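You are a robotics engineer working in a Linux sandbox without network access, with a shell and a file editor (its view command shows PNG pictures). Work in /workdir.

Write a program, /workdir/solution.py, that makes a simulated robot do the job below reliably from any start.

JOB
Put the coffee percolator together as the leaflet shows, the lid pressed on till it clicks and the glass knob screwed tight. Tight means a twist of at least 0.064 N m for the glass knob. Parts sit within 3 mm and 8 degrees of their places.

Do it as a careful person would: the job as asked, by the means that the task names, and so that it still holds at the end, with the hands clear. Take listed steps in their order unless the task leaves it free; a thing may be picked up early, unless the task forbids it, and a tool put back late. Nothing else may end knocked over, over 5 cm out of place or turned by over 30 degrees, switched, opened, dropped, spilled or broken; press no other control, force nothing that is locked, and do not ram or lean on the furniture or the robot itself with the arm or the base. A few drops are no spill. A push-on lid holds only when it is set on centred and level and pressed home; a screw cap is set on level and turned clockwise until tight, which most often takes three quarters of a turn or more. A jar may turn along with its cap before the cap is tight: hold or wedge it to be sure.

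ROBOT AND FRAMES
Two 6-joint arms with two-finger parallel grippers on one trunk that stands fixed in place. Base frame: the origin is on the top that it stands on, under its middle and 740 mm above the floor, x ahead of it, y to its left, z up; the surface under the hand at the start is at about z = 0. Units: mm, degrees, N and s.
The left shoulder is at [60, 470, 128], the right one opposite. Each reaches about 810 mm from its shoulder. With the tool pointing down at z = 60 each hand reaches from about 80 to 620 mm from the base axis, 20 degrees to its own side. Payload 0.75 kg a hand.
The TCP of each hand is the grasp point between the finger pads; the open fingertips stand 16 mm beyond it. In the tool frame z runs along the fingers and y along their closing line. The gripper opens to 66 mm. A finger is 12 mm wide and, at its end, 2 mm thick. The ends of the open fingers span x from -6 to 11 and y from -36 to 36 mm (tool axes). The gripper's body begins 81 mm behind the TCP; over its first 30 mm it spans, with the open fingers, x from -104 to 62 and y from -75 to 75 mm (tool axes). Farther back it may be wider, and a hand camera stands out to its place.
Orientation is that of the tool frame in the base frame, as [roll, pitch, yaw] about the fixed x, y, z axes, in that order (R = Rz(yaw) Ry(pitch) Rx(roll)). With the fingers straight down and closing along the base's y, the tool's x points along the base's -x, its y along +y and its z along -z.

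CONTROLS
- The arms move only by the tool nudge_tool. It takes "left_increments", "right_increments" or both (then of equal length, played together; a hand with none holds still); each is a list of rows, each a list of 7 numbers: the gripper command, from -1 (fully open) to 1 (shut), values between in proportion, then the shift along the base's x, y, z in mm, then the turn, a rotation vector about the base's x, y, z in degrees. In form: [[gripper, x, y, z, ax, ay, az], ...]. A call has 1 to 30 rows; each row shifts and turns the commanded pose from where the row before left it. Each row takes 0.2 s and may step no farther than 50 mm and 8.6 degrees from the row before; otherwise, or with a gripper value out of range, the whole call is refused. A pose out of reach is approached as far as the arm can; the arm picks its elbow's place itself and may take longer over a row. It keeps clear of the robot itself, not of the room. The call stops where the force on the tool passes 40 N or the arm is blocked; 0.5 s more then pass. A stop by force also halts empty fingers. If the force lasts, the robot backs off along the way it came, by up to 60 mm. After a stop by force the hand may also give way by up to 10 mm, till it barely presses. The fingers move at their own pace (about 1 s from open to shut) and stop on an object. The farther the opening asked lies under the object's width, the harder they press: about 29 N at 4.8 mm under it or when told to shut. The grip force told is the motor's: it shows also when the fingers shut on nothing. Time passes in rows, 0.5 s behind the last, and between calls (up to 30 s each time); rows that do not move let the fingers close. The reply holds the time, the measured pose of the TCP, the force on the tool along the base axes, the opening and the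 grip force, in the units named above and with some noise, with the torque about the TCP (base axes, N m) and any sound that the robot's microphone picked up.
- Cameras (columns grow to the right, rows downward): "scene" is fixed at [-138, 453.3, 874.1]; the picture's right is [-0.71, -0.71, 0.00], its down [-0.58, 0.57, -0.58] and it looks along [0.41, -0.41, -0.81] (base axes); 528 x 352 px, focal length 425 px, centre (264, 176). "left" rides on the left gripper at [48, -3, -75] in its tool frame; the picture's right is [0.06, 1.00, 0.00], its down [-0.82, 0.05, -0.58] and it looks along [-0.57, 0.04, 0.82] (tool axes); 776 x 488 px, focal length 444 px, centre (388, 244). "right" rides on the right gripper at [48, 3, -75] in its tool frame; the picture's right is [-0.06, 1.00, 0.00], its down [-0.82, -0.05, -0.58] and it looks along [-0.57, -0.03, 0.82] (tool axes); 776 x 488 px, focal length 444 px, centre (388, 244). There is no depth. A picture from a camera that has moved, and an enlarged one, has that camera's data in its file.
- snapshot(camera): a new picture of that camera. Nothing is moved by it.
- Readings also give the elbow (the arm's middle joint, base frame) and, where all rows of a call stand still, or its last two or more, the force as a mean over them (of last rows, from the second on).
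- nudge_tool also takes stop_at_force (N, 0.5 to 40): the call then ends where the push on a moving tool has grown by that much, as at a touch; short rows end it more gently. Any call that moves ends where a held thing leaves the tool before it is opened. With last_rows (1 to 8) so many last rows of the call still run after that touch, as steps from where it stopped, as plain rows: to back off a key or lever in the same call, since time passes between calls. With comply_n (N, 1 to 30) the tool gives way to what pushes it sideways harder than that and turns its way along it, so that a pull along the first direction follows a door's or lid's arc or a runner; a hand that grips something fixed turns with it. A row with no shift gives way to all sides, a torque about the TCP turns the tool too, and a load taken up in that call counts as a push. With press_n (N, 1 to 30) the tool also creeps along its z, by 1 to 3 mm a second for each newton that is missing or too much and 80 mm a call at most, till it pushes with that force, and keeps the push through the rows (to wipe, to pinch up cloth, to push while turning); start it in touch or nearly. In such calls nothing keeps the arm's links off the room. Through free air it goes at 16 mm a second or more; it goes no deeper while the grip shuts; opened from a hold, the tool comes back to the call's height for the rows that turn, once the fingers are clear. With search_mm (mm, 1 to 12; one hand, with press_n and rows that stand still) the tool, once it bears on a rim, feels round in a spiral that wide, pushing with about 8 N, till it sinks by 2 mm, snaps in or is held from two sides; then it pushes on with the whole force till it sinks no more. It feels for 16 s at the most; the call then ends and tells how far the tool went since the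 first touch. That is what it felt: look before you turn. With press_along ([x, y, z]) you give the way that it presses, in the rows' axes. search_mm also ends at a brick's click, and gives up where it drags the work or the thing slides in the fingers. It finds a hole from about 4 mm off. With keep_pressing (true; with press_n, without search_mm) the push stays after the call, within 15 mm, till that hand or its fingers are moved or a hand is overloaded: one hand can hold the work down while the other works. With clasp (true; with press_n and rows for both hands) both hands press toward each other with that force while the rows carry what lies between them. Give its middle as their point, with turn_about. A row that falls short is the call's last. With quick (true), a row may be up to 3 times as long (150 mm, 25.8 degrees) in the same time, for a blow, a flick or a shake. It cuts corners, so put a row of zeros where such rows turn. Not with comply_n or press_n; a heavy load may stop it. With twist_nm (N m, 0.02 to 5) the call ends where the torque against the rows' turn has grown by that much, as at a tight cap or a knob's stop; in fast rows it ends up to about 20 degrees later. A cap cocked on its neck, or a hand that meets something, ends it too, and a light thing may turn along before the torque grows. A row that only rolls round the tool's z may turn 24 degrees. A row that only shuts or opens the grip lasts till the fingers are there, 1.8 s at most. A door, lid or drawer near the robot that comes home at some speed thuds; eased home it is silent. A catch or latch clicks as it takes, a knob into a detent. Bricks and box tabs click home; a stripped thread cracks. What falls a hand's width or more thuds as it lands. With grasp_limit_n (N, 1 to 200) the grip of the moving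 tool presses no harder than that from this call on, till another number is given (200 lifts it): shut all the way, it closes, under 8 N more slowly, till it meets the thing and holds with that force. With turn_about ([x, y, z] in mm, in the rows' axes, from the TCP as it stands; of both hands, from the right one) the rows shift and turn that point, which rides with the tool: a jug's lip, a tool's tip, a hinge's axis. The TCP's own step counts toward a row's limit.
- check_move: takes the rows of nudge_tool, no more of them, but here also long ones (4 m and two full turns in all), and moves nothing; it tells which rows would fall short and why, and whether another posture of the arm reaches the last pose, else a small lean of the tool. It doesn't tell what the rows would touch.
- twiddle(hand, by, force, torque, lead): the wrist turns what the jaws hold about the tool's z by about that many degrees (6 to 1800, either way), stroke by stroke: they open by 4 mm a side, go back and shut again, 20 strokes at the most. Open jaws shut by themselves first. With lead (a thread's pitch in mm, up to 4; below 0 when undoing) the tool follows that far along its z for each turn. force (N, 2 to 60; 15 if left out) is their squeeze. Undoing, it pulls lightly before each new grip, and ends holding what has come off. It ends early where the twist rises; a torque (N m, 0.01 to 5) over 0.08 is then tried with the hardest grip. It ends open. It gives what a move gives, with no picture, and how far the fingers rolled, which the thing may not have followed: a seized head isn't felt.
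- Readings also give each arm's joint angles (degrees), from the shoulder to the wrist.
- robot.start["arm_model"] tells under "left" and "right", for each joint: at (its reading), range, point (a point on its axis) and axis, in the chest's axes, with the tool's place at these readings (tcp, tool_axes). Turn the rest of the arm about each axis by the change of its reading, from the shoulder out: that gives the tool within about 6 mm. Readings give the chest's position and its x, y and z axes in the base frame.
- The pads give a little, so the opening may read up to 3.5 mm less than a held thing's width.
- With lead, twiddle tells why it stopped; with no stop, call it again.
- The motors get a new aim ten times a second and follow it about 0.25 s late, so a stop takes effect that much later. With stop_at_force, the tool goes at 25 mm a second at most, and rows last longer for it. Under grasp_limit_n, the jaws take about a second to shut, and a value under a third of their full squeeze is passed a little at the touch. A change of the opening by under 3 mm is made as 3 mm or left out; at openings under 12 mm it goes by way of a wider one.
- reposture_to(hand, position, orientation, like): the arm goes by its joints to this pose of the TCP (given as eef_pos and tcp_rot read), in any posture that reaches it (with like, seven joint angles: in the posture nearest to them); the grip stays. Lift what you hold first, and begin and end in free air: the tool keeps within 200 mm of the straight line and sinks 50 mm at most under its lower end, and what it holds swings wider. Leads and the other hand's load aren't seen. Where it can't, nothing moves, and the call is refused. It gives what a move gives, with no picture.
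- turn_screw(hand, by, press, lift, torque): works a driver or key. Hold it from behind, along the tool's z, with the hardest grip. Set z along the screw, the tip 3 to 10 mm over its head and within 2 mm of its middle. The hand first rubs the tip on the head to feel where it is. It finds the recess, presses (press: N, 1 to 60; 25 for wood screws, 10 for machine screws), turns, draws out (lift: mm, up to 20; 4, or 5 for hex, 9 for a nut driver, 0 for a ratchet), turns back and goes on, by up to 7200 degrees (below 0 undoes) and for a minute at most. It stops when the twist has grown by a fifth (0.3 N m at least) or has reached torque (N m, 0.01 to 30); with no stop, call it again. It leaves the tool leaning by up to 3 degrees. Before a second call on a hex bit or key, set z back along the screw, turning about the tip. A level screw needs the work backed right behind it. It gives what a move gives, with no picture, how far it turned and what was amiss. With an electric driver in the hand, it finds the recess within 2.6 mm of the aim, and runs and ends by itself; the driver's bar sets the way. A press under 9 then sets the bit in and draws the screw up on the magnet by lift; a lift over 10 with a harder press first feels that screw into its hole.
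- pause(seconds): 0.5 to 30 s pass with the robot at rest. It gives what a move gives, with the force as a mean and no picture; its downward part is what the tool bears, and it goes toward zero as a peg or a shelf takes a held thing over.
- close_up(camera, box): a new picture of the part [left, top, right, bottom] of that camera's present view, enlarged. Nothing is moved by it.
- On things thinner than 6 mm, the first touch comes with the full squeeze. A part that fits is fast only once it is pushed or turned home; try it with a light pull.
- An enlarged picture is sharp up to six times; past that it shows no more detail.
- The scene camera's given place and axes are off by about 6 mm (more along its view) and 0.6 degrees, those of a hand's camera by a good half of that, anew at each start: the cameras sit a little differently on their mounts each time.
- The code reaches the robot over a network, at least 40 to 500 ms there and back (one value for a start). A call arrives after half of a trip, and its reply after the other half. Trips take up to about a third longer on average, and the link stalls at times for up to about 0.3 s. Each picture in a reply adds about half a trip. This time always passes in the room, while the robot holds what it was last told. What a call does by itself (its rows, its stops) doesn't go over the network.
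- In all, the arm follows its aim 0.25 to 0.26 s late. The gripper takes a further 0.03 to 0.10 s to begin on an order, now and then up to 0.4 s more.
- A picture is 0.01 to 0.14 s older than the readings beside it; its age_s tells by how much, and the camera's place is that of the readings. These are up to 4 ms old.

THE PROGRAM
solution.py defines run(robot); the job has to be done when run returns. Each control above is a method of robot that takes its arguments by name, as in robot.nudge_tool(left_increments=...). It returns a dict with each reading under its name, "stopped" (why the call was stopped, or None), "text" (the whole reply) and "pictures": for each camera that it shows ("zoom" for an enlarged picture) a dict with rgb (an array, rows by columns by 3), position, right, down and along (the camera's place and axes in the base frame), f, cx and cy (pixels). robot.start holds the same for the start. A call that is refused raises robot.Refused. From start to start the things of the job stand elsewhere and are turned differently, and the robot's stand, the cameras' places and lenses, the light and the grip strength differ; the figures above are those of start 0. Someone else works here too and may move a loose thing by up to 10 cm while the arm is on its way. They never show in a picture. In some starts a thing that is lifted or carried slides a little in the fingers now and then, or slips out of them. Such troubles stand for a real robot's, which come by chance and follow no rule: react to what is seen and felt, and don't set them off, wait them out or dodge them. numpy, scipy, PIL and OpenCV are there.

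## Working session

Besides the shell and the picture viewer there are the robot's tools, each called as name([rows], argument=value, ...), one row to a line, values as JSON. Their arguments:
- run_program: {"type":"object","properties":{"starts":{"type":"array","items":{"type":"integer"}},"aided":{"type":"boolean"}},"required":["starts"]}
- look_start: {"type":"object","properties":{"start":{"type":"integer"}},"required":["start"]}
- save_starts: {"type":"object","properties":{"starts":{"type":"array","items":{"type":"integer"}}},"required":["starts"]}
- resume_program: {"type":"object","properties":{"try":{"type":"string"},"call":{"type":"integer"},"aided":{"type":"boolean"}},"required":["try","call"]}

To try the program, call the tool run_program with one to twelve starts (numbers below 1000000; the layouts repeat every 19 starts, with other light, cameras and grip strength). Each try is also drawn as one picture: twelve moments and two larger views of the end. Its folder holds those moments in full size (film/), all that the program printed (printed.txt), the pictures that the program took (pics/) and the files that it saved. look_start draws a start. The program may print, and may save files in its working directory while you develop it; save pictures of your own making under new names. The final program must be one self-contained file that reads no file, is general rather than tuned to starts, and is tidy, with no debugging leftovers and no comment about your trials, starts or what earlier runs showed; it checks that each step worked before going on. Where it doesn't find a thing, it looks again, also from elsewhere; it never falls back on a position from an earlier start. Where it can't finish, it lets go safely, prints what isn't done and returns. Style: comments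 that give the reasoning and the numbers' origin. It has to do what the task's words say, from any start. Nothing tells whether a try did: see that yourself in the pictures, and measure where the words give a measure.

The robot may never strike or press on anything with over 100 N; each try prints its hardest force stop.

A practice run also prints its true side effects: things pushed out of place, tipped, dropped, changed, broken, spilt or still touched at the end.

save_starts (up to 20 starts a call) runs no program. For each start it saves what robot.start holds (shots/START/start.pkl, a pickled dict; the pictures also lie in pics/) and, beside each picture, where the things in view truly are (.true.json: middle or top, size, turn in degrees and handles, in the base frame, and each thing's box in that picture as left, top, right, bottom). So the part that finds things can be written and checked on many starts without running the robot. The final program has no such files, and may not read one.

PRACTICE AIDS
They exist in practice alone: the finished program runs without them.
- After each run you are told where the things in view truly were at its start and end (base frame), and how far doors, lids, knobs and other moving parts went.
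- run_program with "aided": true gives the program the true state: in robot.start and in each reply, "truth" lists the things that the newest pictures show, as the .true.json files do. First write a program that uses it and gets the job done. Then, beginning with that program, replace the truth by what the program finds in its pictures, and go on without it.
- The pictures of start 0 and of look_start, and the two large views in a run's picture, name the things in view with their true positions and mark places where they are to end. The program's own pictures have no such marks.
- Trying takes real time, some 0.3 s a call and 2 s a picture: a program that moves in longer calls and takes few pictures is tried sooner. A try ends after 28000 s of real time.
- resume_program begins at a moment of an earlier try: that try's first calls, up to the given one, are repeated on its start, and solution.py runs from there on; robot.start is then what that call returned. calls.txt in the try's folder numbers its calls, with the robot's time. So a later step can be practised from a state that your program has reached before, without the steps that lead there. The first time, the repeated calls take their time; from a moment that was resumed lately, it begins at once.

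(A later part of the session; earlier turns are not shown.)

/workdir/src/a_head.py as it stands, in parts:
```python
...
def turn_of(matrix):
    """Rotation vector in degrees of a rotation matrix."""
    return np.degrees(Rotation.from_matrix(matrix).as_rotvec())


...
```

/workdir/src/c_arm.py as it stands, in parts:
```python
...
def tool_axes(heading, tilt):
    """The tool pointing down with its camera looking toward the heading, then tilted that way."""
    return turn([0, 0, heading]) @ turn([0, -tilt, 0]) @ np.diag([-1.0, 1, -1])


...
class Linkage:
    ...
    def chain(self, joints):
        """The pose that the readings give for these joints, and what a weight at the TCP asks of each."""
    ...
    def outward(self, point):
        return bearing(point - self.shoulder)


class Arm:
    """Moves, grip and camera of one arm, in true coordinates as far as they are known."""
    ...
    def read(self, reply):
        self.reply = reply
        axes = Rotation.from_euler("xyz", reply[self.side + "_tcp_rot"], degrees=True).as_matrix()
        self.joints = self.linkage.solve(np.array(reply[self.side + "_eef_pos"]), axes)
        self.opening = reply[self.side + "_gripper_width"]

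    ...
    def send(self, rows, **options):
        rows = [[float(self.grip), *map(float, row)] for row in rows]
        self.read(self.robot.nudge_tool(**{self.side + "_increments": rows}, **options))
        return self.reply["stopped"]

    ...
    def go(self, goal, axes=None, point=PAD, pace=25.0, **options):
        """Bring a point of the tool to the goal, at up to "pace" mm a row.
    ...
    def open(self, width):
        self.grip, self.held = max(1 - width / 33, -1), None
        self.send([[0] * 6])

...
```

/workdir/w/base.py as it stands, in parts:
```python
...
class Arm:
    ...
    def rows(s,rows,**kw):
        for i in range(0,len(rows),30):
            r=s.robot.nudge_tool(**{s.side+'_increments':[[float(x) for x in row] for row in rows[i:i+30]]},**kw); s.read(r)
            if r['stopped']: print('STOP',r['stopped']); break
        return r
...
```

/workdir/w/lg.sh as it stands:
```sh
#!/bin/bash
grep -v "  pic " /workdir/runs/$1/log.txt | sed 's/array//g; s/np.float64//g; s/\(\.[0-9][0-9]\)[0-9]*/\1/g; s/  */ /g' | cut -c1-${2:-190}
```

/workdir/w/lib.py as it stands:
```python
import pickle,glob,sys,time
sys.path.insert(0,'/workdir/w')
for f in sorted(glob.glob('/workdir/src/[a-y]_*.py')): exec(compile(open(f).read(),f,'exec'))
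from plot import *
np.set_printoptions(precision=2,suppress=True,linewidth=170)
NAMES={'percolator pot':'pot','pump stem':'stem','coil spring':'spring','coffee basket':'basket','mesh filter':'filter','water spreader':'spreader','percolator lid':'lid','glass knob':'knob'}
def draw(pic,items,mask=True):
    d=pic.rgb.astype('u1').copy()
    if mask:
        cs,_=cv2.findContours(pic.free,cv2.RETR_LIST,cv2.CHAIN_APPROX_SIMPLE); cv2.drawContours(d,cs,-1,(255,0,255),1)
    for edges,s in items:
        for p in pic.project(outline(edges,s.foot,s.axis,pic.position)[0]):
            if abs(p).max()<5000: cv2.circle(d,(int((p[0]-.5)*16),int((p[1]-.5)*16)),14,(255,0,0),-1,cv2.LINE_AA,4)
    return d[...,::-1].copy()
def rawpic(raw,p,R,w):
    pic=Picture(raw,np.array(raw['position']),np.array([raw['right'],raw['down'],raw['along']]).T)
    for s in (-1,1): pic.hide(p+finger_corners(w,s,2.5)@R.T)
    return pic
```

View /workdir/w/a.png

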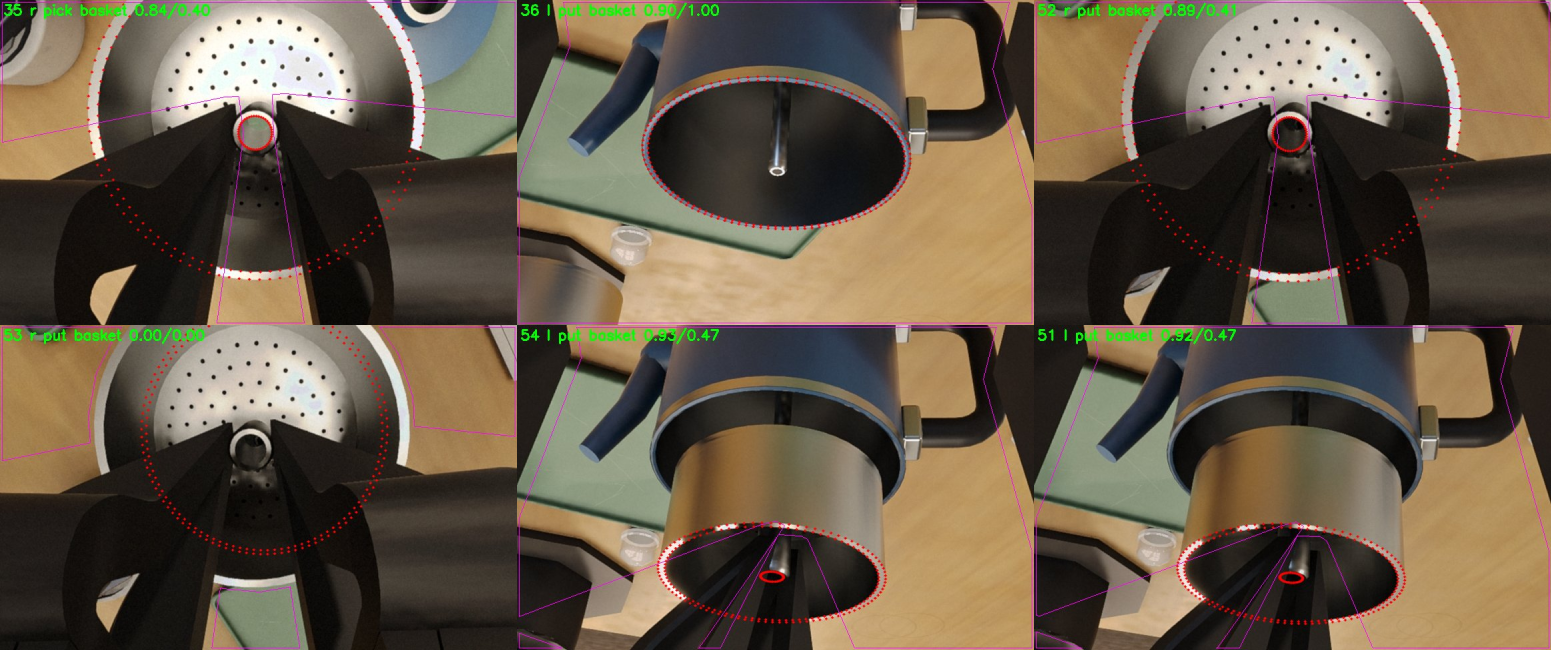

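```bash
cd /workdir; python3 -c "
import cv2,numpy as np
a=cv2.imread('runs/011_start3/d054.jpg'); b=cv2.imread('runs/011_start3/d036.jpg')
a=cv2.resize(a[60:470,170:640],None,fx=2,fy=2,interpolation=cv2.INTER_CUBIC); b=cv2.resize(b[60:470,170:640],None,fx=2,fy=2,interpolation=cv2.INTER_CUBIC)
cv2.imwrite('w/a.png',np.hstack([a,b]))"; ls runs/011_start3/pics | tail -8; tail -5 runs/011_start3/calls.txt | cut -c1-300
```

```text
336_zoom.json
336_zoom.png
345_zoom.json
345_zoom.png
346_zoom.json
346_zoom.png
347_zoom.json
347_zoom.png
309 415.6 s close_up
310 415.8 s close_up
311 416.0 s close_up
312 418.0 s nudge_tool
313 421.4 s nudge_tool
```

View /workdir/w/a.png

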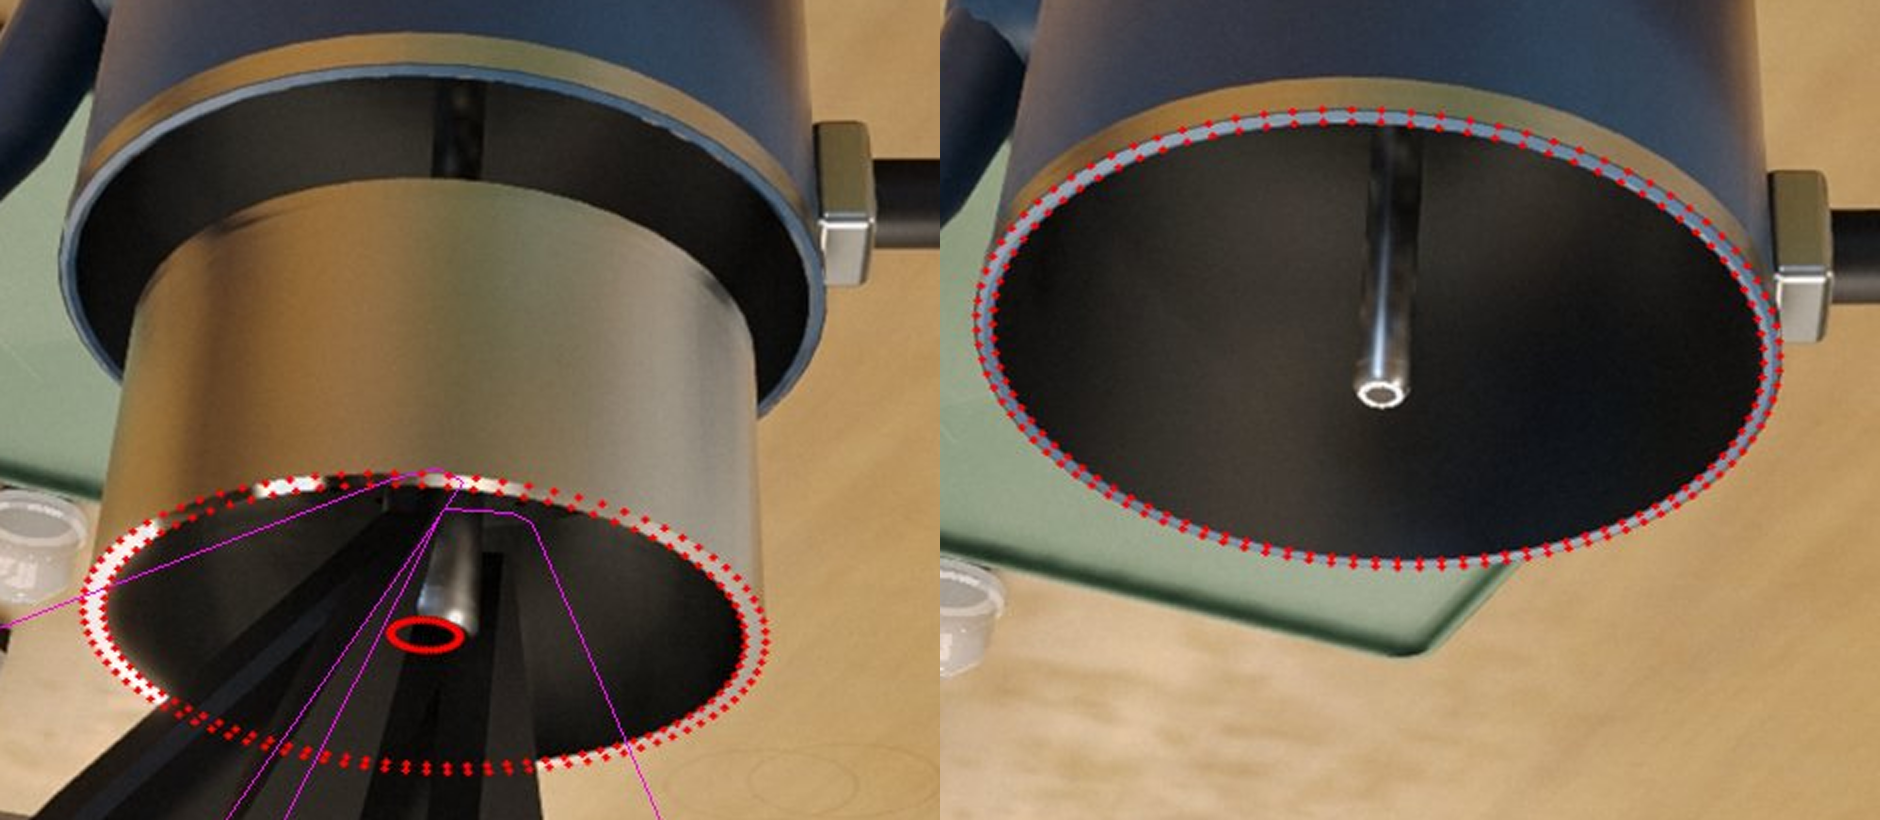

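```bash
cd /workdir; python3 -c "
import cv2,numpy as np
ims=[]
for n in (336,345,346):
    a=cv2.imread('runs/011_start3/pics/%d_zoom.png'%n); print(a.shape)
    c=a[130:260,320:450]; c=np.clip(c.astype(float)*2,0,255).astype('u1')
    ims.append(cv2.resize(c,None,fx=4,fy=4,interpolation=cv2.INTER_CUBIC))
cv2.imwrite('w/a.png',np.hstack(ims))"; w/lg.sh 011_start3 200 | grep -E "edge|==|entered" | sed -n 1,140p
```

```text
(488, 776, 3)
(488, 776, 3)
(488, 776, 3)
== survey call 0 t 0.0 0.0 cpu 0
== pick stem call 43 t 61.9 119.1 cpu 32
 edge [3, 4] [ 1.14 0.26 -0.83] -> [-0.77 -0.62 -0.2 ] dq [-0.01 -0.05 0.17 0.57 -0.34 0.28]
 edge [3, 4] [-0.77 -0.62 -0.2 ] -> [-0.44 0.78 0.37] dq [ 0.03 0.04 -0.02 -0.34 -0.26 -0.01]
 edge [3, 4] [-0.44 0.78 0.37] -> [ 0.09 -0.17 -0.29] dq [ 0.03 0.05 -0.1 -0.01 0.46 0.06]
 edge [3, 4] [ 0.13 -0.72 -0.38] -> [-0.11 -0.46 -0.42] dq [ 0.07 -0.02 -0.01 -0.11 -0.09 0.08]
== put stem call 58 t 148.0 119.1 cpu 32
 edge [1, 3, 4] [-1.44 2.33 -3.66] -> [ 0.97 -0.05 -0.66] dq [-0.04 0.48 -0.32 -0.28 0.81 -0.06]
 edge [3, 4] [ 0.97 -0.05 -0.66] -> [-0.76 -0.18 0.42] dq [-0.03 0.29 -0.22 0.36 0.16 -0.07]
 edge [3, 4] [0.15 2.49 0.8 ] -> [-0.11 -1.95 1.54] dq [ 0.05 -0. -0.01 0.11 0.78 0.17]
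 edge [1, 3, 4] [-0.11 -1.95 1.54] -> [ 0.74 -0.29 1.13] dq [-0.08 0.04 -0.1 -0.07 -0.17 -0.16]
 edge [1, 3, 4] [ 0.74 -0.29 1.13] -> [1.02 0.52 0.81] dq [ 0.01 0. -0.04 -0.1 -0.11 0.11]
 edge [3, 4] [1.02 0.52 0.81] -> [-0.16 0.21 0.64] dq [-0. -0.05 0.06 0.22 -0.04 -0.04]
 edge [1, 3, 4] [-0.41 0.16 1.08] -> [ 0.94 0.42 -3.4 ] dq [ 0.03 -0.52 -0.11 -0.37 0.31 0.14]
 edge [1, 3, 4] [ 0.94 0.42 -3.4 ] -> [-0.8 0.57 -1.13] dq [-0.03 0.31 0.01 0.42 -0.19 -0.13]
 edge [1, 3, 4] [-0.8 0.57 -1.13] -> [-1.12 1.18 -1.14] dq [ 0.02 0.02 -0. 0. -0.13 0.1 ]
 edge [1, 3, 4] [-1.12 1.18 -1.14] -> [ 0.25 -0.71 0.38] dq [-0.04 0.15 -0.04 -0.16 0.38 -0.02]
 edge [1, 3, 4] [-0.58 -0.72 -1.27] -> [ 0.37 0.53 -0.15] dq [ 0.01 0.18 -0.04 -0.24 -0.22 0.04]
 edge [3, 4] [ 0.37 0.53 -0.15] -> [ 0.47 -1.26 0.09] dq [-0.04 0.02 -0.06 0.1 0.4 -0.07]
 edge [3, 4] [ 0.47 -1.26 0.09] -> [ 0.1 0.34 -0.24] dq [ 0.03 -0.03 0.05 -0.02 -0.36 0.11]
 edge [3, 4] [ 0.1 0.34 -0.24] -> [ 0.1 0.44 -0.24] dq [-0. 0.02 -0.03 0. 0.01 -0. ]
 edge [3, 4] [ 0.1 0.44 -0.24] -> [ 0.06 0.95 -0.36] dq [ 0.04 -0.04 0.05 -0.08 -0.15 0.08]
 edge [3, 4] [ 0.06 0.95 -0.36] -> [ 0. 0.54 -0.34] dq [-0.03 0.05 -0.1 0.07 0.18 -0.06]
 edge [3, 4] [ 0. 0.54 -0.34] -> [ 0. 0.54 -0.34] dq [0. 0. 0. 0. 0. 0.]
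 edge [3, 4] [ 0. 0.54 -0.34] -> [ 0. 0.54 -0.34] dq [0. 0. 0. 0. 0. 0.]
 edge [3, 4] [-0.57 0.84 -0.14] -> [ 0.17 0.52 -0.44] dq [-0.01 0.01 -0.12 -0.14 0.22 0.05]
 edge [3, 4] [ 0.17 0.52 -0.44] -> [ 0.17 0.52 -0.44] dq [0. 0. 0. 0. 0. 0.]
 edge [3, 4] [ 0.17 0.52 -0.44] -> [ 0.17 0.52 -0.44] dq [0. 0. 0. 0. 0. 0.]
 edge [3, 4] [ 0.17 0.52 -0.44] -> [ 0.33 1.23 -0.66] dq [ 0.01 -0.01 -0. -0.07 -0.12 0.04]
 edge [3, 4] [ 0.33 1.23 -0.66] -> [ 0.81 -0.15 -0.34] dq [-0.03 0.05 -0.08 -0.02 0.35 0.01]
 edge [3, 4] [ 0.81 -0.15 -0.34] -> [-0.54 -0.76 -0.7 ] dq [-0.01 -0.09 0.09 0.31 -0.01 -0. ]
 edge [3, 4] [-0.54 -0.76 -0.7 ] -> [-0.7 0.63 -0.62] dq [ 0.01 0.05 -0. -0.02 -0.27 -0. ]
 edge [3, 4] [-0.7 0.63 -0.62] -> [-0.69 0.73 -0.72] dq [-0. 0.01 -0.04 -0. 0.03 0. ]
 edge [3, 4] [-1.56 -0.42 -0.33] -> [-1.01 0.82 -0.6 ] dq [-0. 0.03 -0.07 -0.15 -0.13 0.05]
 edge [3, 4] [-1.01 0.82 -0.6 ] -> [-1.19 0.59 -0.38] dq [-0.04 0.01 0.03 0.13 0.01 -0.12]
 edge [3, 4] [-1.19 0.59 -0.38] -> [-1.29 0.6 -0.38] dq [ 0.01 0. -0. -0.01 -0. 0.02]
 edge [3, 4] [-1.29 0.6 -0.38] -> [2.34 0.06 0.12] dq [ 0.02 -0.02 0.02 -0.79 0.17 0.3 ]
 edge [3, 4] [2.34 0.06 0.12] -> [ 1.44 -0.91 -0.03] dq [-0.01 0.01 -0.07 0.21 0.23 0.07]
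 edge [3, 4] [ 1.44 -0.91 -0.03] -> [ 1.44 -0.91 -0.03] dq [0. 0. 0. 0. 0. 0.]
 edge [3, 4] [ 1.44 -0.91 -0.03] -> [-2.45 -0.92 -0.44] dq [ 0.01 0.02 -0.03 0.76 -0.09 -0.06]
 edge [3, 4] [-2.45 -0.92 -0.44] -> [ 0.47 0.94 -0.53] dq [-0.03 -0.04 0.05 -0.58 -0.29 -0.08]
 edge [3, 4] [-0.29 1.22 -0.35] -> [ 0.49 -1.08 -0.24] dq [ 0.02 0.01 -0.12 -0.15 0.58 0.06]
 edge [3, 4] [ 0.49 -1.08 -0.24] -> [ 0.77 -0.96 -0.26] dq [ 0.03 -0.02 0.03 -0.12 -0.05 0.1 ]
 edge [3, 4] [ 0.77 -0.96 -0.26] -> [ 0.77 -0.96 -0.26] dq [0. 0. 0. 0. 0. 0.]
 edge [3, 4] [ 0.77 -0.96 -0.26] -> [ 0.77 -0.96 -0.26] dq [0. 0. 0. 0. 0. 0.]
 edge [3, 4] [ 0.77 -0.96 -0.26] -> [-1.64 0.91 -0.73] dq [-0.01 0.01 0.02 0.46 -0.43 -0.02]
 edge [3, 4] [-1.64 0.91 -0.73] -> [ 0.38 -0.28 -0.14] dq [-0.04 0.06 -0.08 -0.32 0.35 -0.01]
 edge [3, 4] [ 0.38 -0.28 -0.14] -> [ 0.59 -0.97 0.05] dq [ 0.01 -0.03 0.06 -0.05 0.06 0.04]
 edge [3, 4] [ 0.59 -0.97 0.05] -> [ 0.59 -0.97 0.05] dq [0. 0. 0. 0. 0. 0.]
 edge [1, 3, 4] [-0.17 -0.95 -9.48] -> [ 0.18 1.37 -1.86] dq [ 0. 1.04 -0.05 -0.11 -0.73 -0. ]
 stem entered [-0.18 -1.37 1.86] [-0.4, 2.1, 1.0]
== inspect stem call 121 t 215.7 149.3 cpu 33
== pick spring call 126 t 228.4 149.3 cpu 33
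 edge [3, 4] [-1.7 -0.69 -0.17] -> [ 0.49 0.68 -0.41] dq [ 0.05 0.08 -0.03 -2. -0.02 0.18]
 edge [3, 4] [-1.55 -0.34 -0. ] -> [ 0.24 -1.07 0.03] dq [ 0.05 -0.06 0.02 -1.01 0.45 -0.35]
 edge [3, 4] [ 0.24 -1.07 0.03] -> [ 0.47 -0.22 -0.31] dq [-0. -0.02 0.02 -0.47 -0.22 -0.24]
 edge [3, 4] [ 1.62 0.62 -0.08] -> [-1.49 -0.53 0.35] dq [ 0.13 0.03 -0.01 1.82 -0.05 -1.81]
 edge [3, 4] [-1.49 -0.53 0.35] -> [-0.31 0.99 -0.25] dq [-0.06 -0.05 0.07 -1.14 -0.36 -0.82]
 edge [3, 4] [-1.67 1.13 -0.77] -> [-0.32 -0.57 -0.2 ] dq [-0.01 -0. -0.03 -0.17 0.67 -1.44]
 edge [3, 4] [-0.83 -0.9 -0.48] -> [ 0.05 1.22 -1.38] dq [-0.04 0. -0.06 -1.13 -0.31 -0.81]
 edge [1, 3, 4] [-0.52 1.76 -1.81] -> [-0.12 -0.57 0.37] dq [ 0.02 0.33 -0.04 0.42 0.56 -1.44]
== put spring call 151 t 263.4 149.3 cpu 34
 edge [1, 3, 4] [-1.85 0.41 -2.18] -> [ 0.44 0.95 -1.52] dq [-0.01 0.07 0.06 -0.68 -0.02 0.02]
 edge [1, 3, 4] [ 0.44 0.95 -1.52] -> [ 0.76 0.75 -1.14] dq [-0. -0.03 0.12 -0.07 -0.08 0.23]
 edge [1, 3, 4] [ 0.76 0.75 -1.14] -> [-0.42 -0.49 0.35] dq [ 0.12 0.18 -0.08 0.18 0.36 0.25]
 edge [1, 3, 4] [-1.68 -0.52 3.83] -> [-0.22 0.06 1.09] dq [-0.02 -0.32 0.03 -0.41 -0.1 -0.05]
 edge [1, 3, 4] [-0.22 0.06 1.09] -> [0.19 0.33 0.24] dq [-0. -0.11 0.03 -0.14 -0.09 -0.04]
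 edge [3, 4] [0.19 0.33 0.24] -> [-0.53 -0.2 1.19] dq [-0.02 -0.08 0.29 0.29 -0.3 -0.06]
 edge [1, 3, 4] [-0.53 -0.2 1.19] -> [ 1.11 -0.49 0.81] dq [-0.02 -0.07 0.03 -0.39 0.16 0.08]
 edge [3, 4] [ 0.27 -2.61 0.36] -> [ 0.05 -0.6 -0.39] dq [-0.02 0.04 -0.09 -0.08 -0.44 -0.06]
 edge [3, 4] [ 0.05 -0.6 -0.39] -> [-0.04 -0.6 -0.49] dq [ 0.01 0. -0.02 -0. 0.02 0.01]
 edge [3, 4] [-0.04 -0.6 -0.49] -> [-0.09 -0.48 -0.49] dq [-0.04 -0.05 0.1 0.09 -0.17 -0.08]
 edge [3, 4] [-0.09 -0.48 -0.49] -> [-0.67 1.58 -1.05] dq [ 0.03 0.06 -0.07 -0.12 -0.5 0.16]
 edge [1, 3, 4] [-0.37 -2.4 1.17] -> [-0.59 1.36 -0.78] dq [ 0.01 -0.05 -0.03 -0.36 -0.96 0.04]
 edge [3, 4] [-0.59 1.36 -0.78] -> [ 0.03 0.76 -0.01] dq [-0.01 -0.1 0.3 -0.12 -0.17 0.35]
 edge [3, 4] [ 0.03 0.76 -0.01] -> [ 0.43 -0.92 0.65] dq [-0.02 0.07 -0.12 0.12 0.63 0.24]
 edge [3, 4] [ 0.11 -0.34 0.58] -> [0.29 0.73 0.94] dq [-0.02 0.07 0.03 -0.11 -0.3 0.41]
 edge [3, 4] [0.29 0.73 0.94] -> [ 0.94 -1.83 1.57] dq [ 0.05 -0.08 0.09 -0.06 0.61 0.49]
 edge [1, 3, 4] [ 0.94 -1.83 1.57] -> [ 0.27 0.39 -0.28] dq [-0.04 -0.14 0.02 0.07 -0.68 0.44]
 edge [3, 4] [ 0.3 -0.93 0.14] -> [ 0.47 0.26 -0.3 ] dq [-0.03 0.01 -0.02 -0.1 -0.27 0.01]
 edge [3, 4] [ 0.47 0.26 -0.3 ] -> [ 0.48 0.28 -0.32] dq [ 0.02 -0.01 0.01 -0.05 -0.02 0.42]
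 edge [3, 4] [ 0.48 0.28 -0.32] -> [ 0.48 0.28 -0.32] dq [0. 0. 0. 0. 0. 0.]
 edge [3, 4] [ 0.25 0.61 -0.35] -> [-0.76 -0.77 -0.21] dq [ 0.04 -0.01 -0.05 0.35 0.35 0.12]
 edge [3, 4] [-0.76 -0.77 -0.21] -> [-0.92 0.41 -0.53] dq [-0.03 0.01 -0. 0.01 -0.33 -0.05]
 edge [3, 4] [-0.92 0.41 -0.53] -> [ 0.15 0.74 -0.69] dq [-0.02 -0.01 -0. -0.28 0. -0.07]
 edge [3, 4] [ 0.15 0.74 -0.69] -> [-1.43 -0.15 -0.58] dq [ 0.04 0.03 -0.09 0.47 0.22 0. ]
 edge [3, 4] [-1.43 -0.15 -0.58] -> [ 0.87 -0.44 -0.3 ] dq [ 0.01 -0.03 0.08 -0.66 0.16 0.06]
 edge [3, 4] [ 0.87 -0.44 -0.3 ] -> [ 1.1 -0.66 -0.2 ] dq [-0.02 0. -0. 0. 0.08 0.37]
 edge [3, 4] [ 1.1 -0.66 -0.2 ] -> [-0.59 0.19 -0.53] dq [-0.01 -0. -0. 0.43 -0.36 0.13]
 edge [3, 4] [-0.49 0.64 0.11] -> [ 0.23 -0.2 0.27] dq [-0.01 -0. -0.03 -0.08 0.32 -0.07]
 edge [3, 4] [ 0.23 -0.2 0.27] -> [-0.53 -0.87 0.44] dq [-0.02 -0.01 -0. 0.34 0.11 0.01]
 edge [3, 4] [-0.53 -0.87 0.44] -> [-0.33 0.47 0.15] dq [ 0.05 0.01 0.02 -0.31 -0.36 -0.01]
 edge [3, 4] [-0.33 0.47 0.15] -> [-0.06 0.38 0.64] dq [-0.02 -0.07 0.21 -0.03 -0.24 -0. ]
 edge [3, 4] [-0.06 0.38 0.64] -> [0.04 0.58 0.64] dq [-0.02 0.03 -0.04 0.01 0.01 -0.03]
 edge [3, 4] [0.04 0.58 0.64] -> [0.04 0.58 0.64] dq [0. 0. 0. 0. 0. 0.]
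 edge [3, 4] [0.04 0.58 0.64] -> [0.04 0.58 0.64] dq [0. 0. 0. 0. 0. 0.]
 edge [3, 4] [0.04 0.58 0.64] -> [0.17 0.49 0.82] dq [ 0.04 0. 0.03 -0.13 -0. 0.1 ]
 edge [1, 3, 4] [ -0.28 0.2 -12.28] -> [ 0.93 -0.45 -0.57] dq [ 0. 1.36 0.01 -0.29 0.31 -0.06]
 spring entered [-0.93 0.45 0.57] [-1.8, 2.8, 0.2]
== inspect spring call 210 t 316.6 264.7 cpu 35
== pick basket call 215 t 329.3 264.7 cpu 35
 edge [3, 4] [-0.26 1.1 -0.29] -> [-0.72 0.56 -0.84] dq [ 0.01 -0.03 -0.05 -0.28 -0.01 0.03]
 edge [3, 4] [-0.72 0.56 -0.84] -> [-0.16 -0.12 -1.56] dq [-0.1 -0.14 -0.03 0.49 -0.16 -0.13]
 edge [1, 3, 4] [-0.16 -0.12 -1.56] -> [ 1.07 -0.27 0.14] dq [ 0.09 0.35 -0.03 0.31 -0.16 -0. ]
 edge [3, 4] [ 1.07 -0.27 0.14] -> [0.07 1.25 0.39] dq [-0.06 -0. -0.01 -0.15 0.46 -0.51]
 edge [3, 4] [0.07 1.25 0.39] -> [-0.04 1.24 0.29] dq [-0.02 -0.01 -0.02 0. 0.03 -0.31]
 edge [3, 4] [-0.04 1.24 0.29] -> [-0.56 -0.25 -0.32] dq [-0. -0.03 0.03 -0.49 -0.42 -0.09]
 edge [3, 4] [-0.91 -0.1 -0.66] -> [-0.28 -0.99 -0.69] dq [-0.09 -0. 0.01 0.4 -0.35 -0.33]
 edge [3, 4] [-0.28 -0.99 -0.69] -> [ 0.12 0.36 -1.22] dq [-0. -0.17 -0.08 0.51 0.57 -0.45]
 edge [1, 3, 4] [ 0.12 0.36 -1.22] -> [-0.55 0.31 -0.54] dq [ 0.08 0.16 0.07 -0.64 -0.12 0.14]
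 edge [3, 4] [ 0.09 -0.91 0.11] -> [-0.17 -0.68 0.13] dq [-0.1 -0. -0.02 0.17 0.06 -0.24]
 edge [3, 4] [-0.17 -0.68 0.13] -> [ 1.13 -0.75 0.57] dq [ 0.04 0.03 0.02 0.51 -0.14 -0.26]
 edge [3, 4] [ 1.13 -0.75 0.57] -> [0.36 0.44 0.49] dq [ 0.05 -0.03 -0.03 -0.3 0.46 -0.3 ]
== put basket call 241 t 329.3 363.2 cpu 35
 edge [1, 3, 4] [-1.81 0.17 -1.69] -> [-0. 0.42 0.46] dq [0.02 0.12 0.15 0.4 0.02 0.01]
 edge [3, 4] [-0. 0.42 0.46] -> [ 0.29 -0.3 0.87] dq [-0.02 0.01 0.09 0.14 -0.25 0.03]
 edge [1, 3, 4] [-2.01 -0.3 1.03] -> [-0.51 1.49 0.94] dq [-0.03 -0.16 0.12 0.34 0.36 -0.13]
 edge [3, 4] [-0.51 1.49 0.94] -> [-0.27 -1.2 0.35] dq [ 0.04 -0.02 0.06 0.11 -0.7 -0.02]
 edge [3, 4] [-0.27 -1.2 0.35] -> [ 0.81 -1.64 0.12] dq [ 0.01 0.04 -0.12 0.27 0.1 0.11]
 edge [3, 4] [ 0.81 -1.64 0.12] -> [-0.26 -0.37 0.62] dq [-0.02 0.05 -0.03 -0.28 0.28 -0.11]
 edge [1, 3, 4] [ 0.17 -0.51 1.92] -> [-0.49 0.85 -1.67] dq [-0.05 -0.33 -0.18 -0.11 0.45 -0.04]
 edge [1, 3, 4] [-0.49 0.85 -1.67] -> [ 0.06 -0.61 1.72] dq [ 0.04 0.35 0.11 0.11 -0.4 0.03]
 edge [1, 3, 4] [ 0.06 -0.61 1.72] -> [-0.34 -0.05 0.36] dq [-0. -0.16 -0. -0.13 0.1 0.03]
 edge [3, 4] [-0.34 -0.05 0.36] -> [-0.03 1.07 0.31] dq [ 0.01 0.02 -0.1 -0.01 0.4 0.03]
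 edge [3, 4] [-0.03 1.07 0.31] -> [0.86 0.09 0.26] dq [-0.04 -0.02 0.04 0.35 -0.23 -0.06]
 edge [3, 4] [0.86 0.09 0.26] -> [ 0.86 -0.12 0.26] dq [ 0.01 0.04 -0.05 -0. 0.02 0.01]
 edge [3, 4] [ 0.86 -0.12 0.26] -> [-0.72 0.68 0.55] dq [ 0.02 -0.04 0.13 -0.49 -0.05 -0.01]
 edge [1, 3, 4] [-0.91 1.6 2.45] -> [ 0.66 -0.22 -1.15] dq [-0.05 -0.27 -0.21 0.62 -0.14 -0.03]
 edge [1, 3, 4] [ 0.66 -0.22 -1.15] -> [-0.42 2.1 2.31] dq [ 0.02 0.27 0.13 -0.45 0.37 -0.06]
 edge [1, 3, 4] [-0.42 2.1 2.31] -> [ 0.31 0.12 -1.06] dq [-0.04 -0.3 -0.08 0.38 -0.37 -0.03]
 edge [1, 3, 4] [ 0.31 0.12 -1.06] -> [-0.43 -0.35 -0.94] dq [ 0.04 0.02 0.04 -0.25 -0.19 0.03]
 edge [3, 4] [-0.43 -0.35 -0.94] -> [-0.31 1.18 -0.29] dq [-0.03 -0.04 0.11 0. 0.24 -0.01]
 edge [3, 4] [-0.31 1.18 -0.29] -> [ 0.36 -1.22 -0.9 ] dq [-0.03 0.01 -0.04 0.36 -0.5 -0.09]
 edge [3, 4] [ 0.36 -1.22 -0.9 ] -> [ 0.14 0.84 -0.47] dq [ 0.04 0. -0.02 -0.27 0.51 0.07]
 edge [3, 4] [-0.69 1.22 -0.46] -> [-0.23 -1.87 -1.09] dq [-0.06 0.08 -0.13 0.43 -0.57 -0.11]
 edge [1, 3, 4] [-0.23 -1.87 -1.09] -> [-0.3 -0.96 -1.01] dq [ 0.04 -0.05 0.07 -0.15 0.14 0. ]
 edge [1, 3, 4] [-0.3 -0.96 -1.01] -> [1.34 0.66 2.21] dq [0.04 0.26 0.05 0.24 0.45 0. ]
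 edge [1, 3, 4] [1.34 0.66 2.21] -> [-0.92 -0.8 -1.14] dq [-0.02 -0.22 -0.13 -0.45 -0.35 0.1 ]
 edge [1, 3, 4] [-0.92 -0.8 -1.14] -> [0.17 0.7 0.31] dq [-0.03 0.04 0.11 0.27 0.3 -0.1 ]
 edge [3, 4] [0.17 0.7 0.31] -> [-0.62 -0.59 0.76] dq [ 0.02 0.17 -0.11 -0.17 -0.22 0.08]
```

View /workdir/w/a.png

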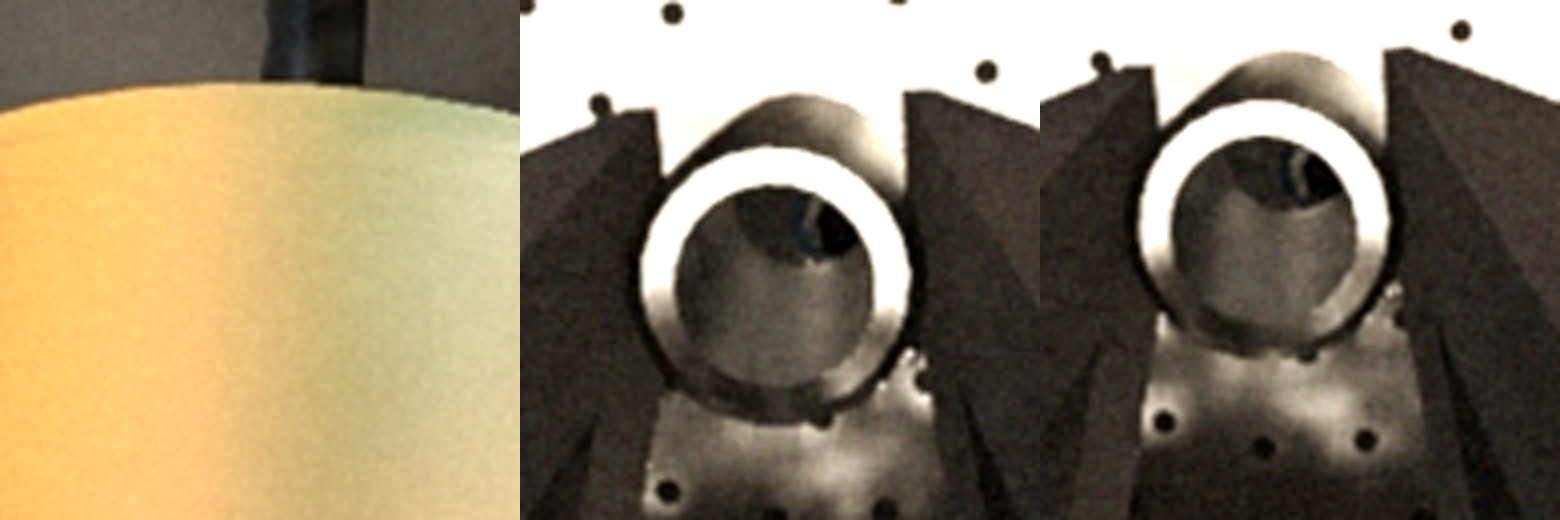

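View /workdir/runs/011_start3/film.png

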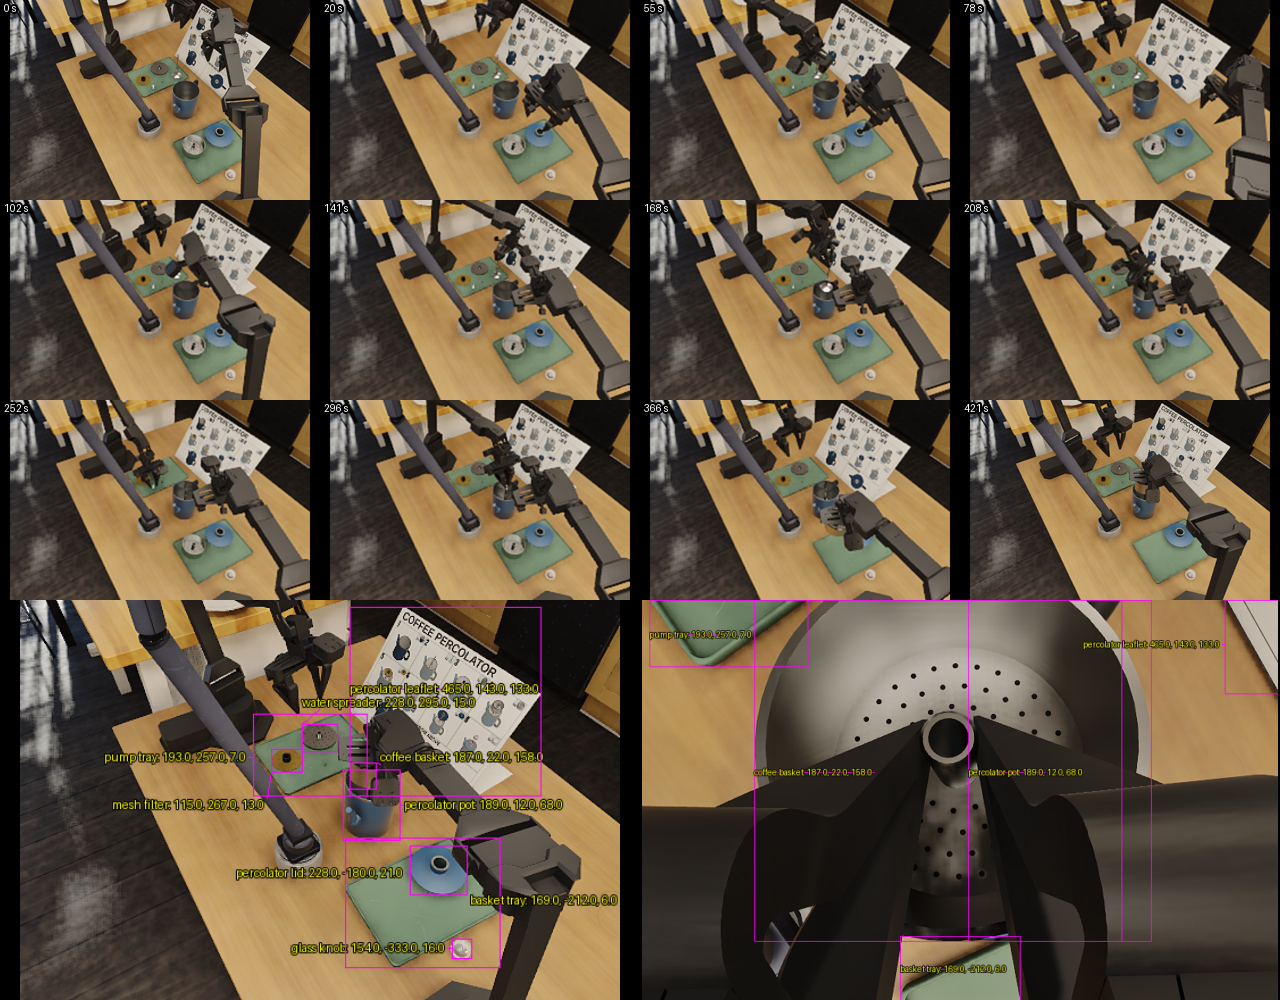

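```bash
cd /workdir; cat > w/t1.py <<'E'
exec(open('/workdir/w/lib.py').read())
R=pickle.load(open('runs/011_start3/recs.pkl','rb'))
for r in R:
    if r['n'] in (5,7,12,13,20,22,29,30,36,37,39,52,54):
        print(r['n'],r['tag'],r['side'],'cam',r['pos'],'call',r['call'])
        for e,s in r['fits']:
            print('    ',e[0][:2],s[0],s[0]+e[0][1]*s[1],np.degrees(s[1][:2]),round(s[2],2),round(s[3],2))
E
python3 w/t1.py
```

```text
5 put stem right cam [ 122.79 -229.42  306.4 ] call 60
     (55, 135) [187.12   1.25   0.96] [187.71   1.39 135.96] [0.25 0.06] 0.78 1.0
7 put stem left cam [198.24 -12.68 360.74] call 72
     (55, 135) [188.5    2.61   1.26] [188.48   2.63 136.26] [-0.01  0.01] 1.0 0.6
12 put stem left cam [196.4  -10.85 225.87] call 117
     (55, 135) [187.69   2.08  -1.34] [187.64   2.15 133.66] [-0.02  0.03] 0.9 0.29
13 inspect stem left cam [177.9   38.05 318.11] call 123
     (55, 135) [188.04   2.2    0.63] [188.09   3.   135.63] [0.02 0.34] 0.98 0.94
     (1.9, 0) [188.56   3.77 140.64] [188.56   3.77 140.64] [-0.  0.] 1.0 1.0
20 put spring left cam [190.6   -8.53 258.47] call 164
     (6.9, 14.3) [188.22   5.9  153.18] [188.37   5.95 167.48] [0.59 0.22] 0.54 0.67
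     (6.9, 14.3) [187.49   5.01 153.17] [187.64   5.07 167.46] [0.59 0.22] 0.54 0.68
     (6.9, 14.3) [188.36   1.05 153.19] [188.51   1.1  167.49] [0.59 0.21] 0.32 0.71
22 put spring left cam [190.01 -10.01 257.98] call 174
     (6.9, 14.3) [188.17   4.05 152.88] [188.28   4.14 167.18] [0.44 0.33] 0.53 0.66
     (6.9, 14.3) [188.23   3.96 152.89] [188.34   4.05 167.19] [0.44 0.33] 0.53 0.66
29 put spring left cam [189.36 -11.39 248.13] call 205
     (55, 135) [187.87   2.18  -1.06] [187.88   2.26 133.94] [0.   0.03] 0.97 0.36
30 inspect spring left cam [176.22  38.35 315.16] call 212
     (55, 135) [187.5    2.59   0.38] [187.92   2.99 135.38] [0.18 0.17] 0.98 0.92
     (1.9, 0) [188.33   3.79 140.39] [188.33   3.79 140.39] [-0.  0.] 1.0 1.0
36 put basket left cam [123.18 241.95 302.61] call 243
     (55, 135) [187.45   5.74   1.69] [187.72   5.5  136.68] [ 0.12 -0.1 ] 0.9 1.0
37 put basket right cam [198.35  12.09 278.38] call 254
     (44, 42) [189.29   3.91 153.27] [189.09   3.95 195.27] [-0.28  0.04] 0.9 0.4
     (44, 42) [189.29   3.92 153.27] [189.09   3.95 195.27] [-0.28  0.04] 0.9 0.4
39 put basket left cam [123.18 241.96 302.62] call 256
     (44, 42) [190.5    0.16 155.65] [190.41   0.14 197.65] [-0.13 -0.03] 0.92 0.46
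52 put basket right cam [197.69  17.17 268.67] call 309
     (44, 42) [187.47   9.22 143.63] [187.46   9.23 185.63] [-0.01  0.01] 0.89 0.41
     (44, 42) [187.47   9.22 143.63] [187.46   9.23 185.63] [-0.01  0.01] 0.89 0.41
54 put basket left cam [123.17 241.85 302.72] call 311
     (44, 42) [188.34   5.47 145.99] [188.58   5.34 187.99] [ 0.32 -0.18] 0.93 0.47
```

```bash
cd /workdir; cat src/a_head.py src/b_vision.py src/c_arm.py > solution.py; cat >> solution.py <<'E'

import pickle
def run(robot):
    out=[]
    arms=[Arm(robot,"left"),Arm(robot,"right")]
    for arm in arms:
        p=np.array([230,200*arm.sign,240.]); arm.go(p,tool_axes(arm.linkage.outward(p)+60*arm.sign,-15))
    for arm in arms:
        p=np.array([200,10,230.]); ax=tool_axes(arm.linkage.outward(p)+165*arm.sign,-28)
        arm.go(p,ax); arm.go(p-[0,0,30],ax)
        print(arm.side,arm.joints,arm.band,arm.bias)
        mid=arm.joints-arm.bias
        def aims(tag,path):
            place,axes,_=arm.linkage.chain(arm.aim); rows=[]
            for d in path:
                arm.aim=mid+np.array(d); p2,a2,_=arm.linkage.chain(arm.aim)
                rows.append(np.r_[p2-place,turn_of(a2@axes.T)]); place,axes=p2,a2
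            arm.send(rows)
            out.append((arm.side,tag,arm.aim-mid,arm.joints-mid,arm.linkage.chain(arm.joints)[0],arm.reply["clock"]))
        W=lambda a,b:[0,0,0,a,b,0]
        aims("zero",[W(0,0)])
        for k in range(16): aims("inc+",[W(.08*k,.08*k)])
        for k in range(16,-8,-1): aims("inc-",[W(.08*k,.08*k)])
        ds=[0,0,0,0,.1,.2,-.1,-.2,0,0]
        for d in ds: aims("re1",[W(d-1.5,d-1.5),W(d-1.5,d-1.5),W(d,d)])
        for d in ds: aims("re3",[W(d-1.5,d-1.5),W(d-1.5,d-1.5),W(d-.8,d-.8),W(d-.3,d-.3),W(d,d)])
        for d in ds: aims("re0",[W(d-1.5,d-1.5),W(d,d)])
        for d in ds: aims("dith",[W(d+a,d+a) for a in (2,-1.7,1.4,-1.2,1,-.85,.7,-.55,.4,-.3,0)])
        for d in ds: aims("roll",[[0,0,0,d,d,a] for a in (6,-6,6,-6,0)])
        for d in ds[:6]: aims("all",[np.array([-1.5,-2.5,-1.5,d-1.5,d-1.5,-1.5]),np.array([-1.5,-2.5,-1.5,d-1.5,d-1.5,-1.5]),np.array([-.7,-1.2,-.7,d-.7,d-.7,-.7]),np.array([-.2,-.4,-.2,d-.2,d-.2,-.2]),W(d,d)])
        p=np.array([230,200*arm.sign,240.]); arm.go(p,tool_axes(arm.linkage.outward(p)+60*arm.sign,-15))
    pickle.dump(out,open("out.pkl","wb"))
E
```

```text
(no output)
```

run_program(starts=[3])

```text
start 3: the program ran to its end; ended at 288 s after 202 calls; force stops 0; side effects: none; picture: runs/012_start3/film.png
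truly, at the start (base frame, mm): percolator pot middle [189.0, 12.0, 68.0], turned 23.0 degrees; pump stem middle [278.0, 207.0, 73.0], turned -90.0 degrees; coil spring middle [132.0, 195.0, 13.0], turned 25.0 degrees; coffee basket middle [98.0, -175.0, 26.0], turned -94.0 degrees; mesh filter middle [115.0, 267.0, 13.0], turned 171.0 degrees; water spreader middle [228.0, 295.0, 15.0], turned -90.0 degrees; percolator lid middle [228.0, -180.0, 21.0], turned -80.0 degrees; glass knob middle [154.0, -333.0, 16.0], turned 143.0 degrees; percolator leaflet middle [465.0, 143.0, 133.0], turned -87.0 degrees; pump tray middle [193.0, 257.0, 7.0], turned -90.0 degrees; basket tray middle [169.0, -212.0, 6.0], turned -94.0 degrees
truly, at the end (base frame, mm): percolator pot middle [189.0, 12.0, 68.0], turned 23.0 degrees; pump stem middle [278.0, 207.0, 73.0], turned -90.0 degrees; coil spring middle [132.0, 195.0, 13.0], turned 25.0 degrees; coffee basket middle [98.0, -175.0, 26.0], turned -94.0 degrees; mesh filter middle [115.0, 267.0, 13.0], turned 171.0 degrees; water spreader middle [228.0, 295.0, 15.0], turned -90.0 degrees; percolator lid middle [228.0, -180.0, 21.0], turned -80.0 degrees; glass knob middle [154.0, -333.0, 16.0], turned 143.0 degrees; basket tray middle [169.0, -212.0, 6.0], turned -94.0 degrees; pump tray middle [193.0, 257.0, 7.0], turned -90.0 degrees; percolator leaflet middle [465.0, 143.0, 133.0], turned -87.0 degrees
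left [ -69.06546002    4.96395759   91.85341054   -9.97366822   56.64476729
 -157.83850287] [0.3701489  0.53624831 0.35429113 0.28459451 0.1887491  0.47780624] [-0.57402583  0.82662981 -0.63739299  1.79414564  1.56781921 -1.33880185]
right [ 70.26056602   8.90509106  87.27815274   9.41141023  57.53804746
 158.57963841] [0.42183813 0.4664734  0.26941866 0.40913256 0.17265346 0.52009677] [ 0.79123374  0.5225322  -1.14312495 -2.29963235  2.11525712  2.05894226]
```

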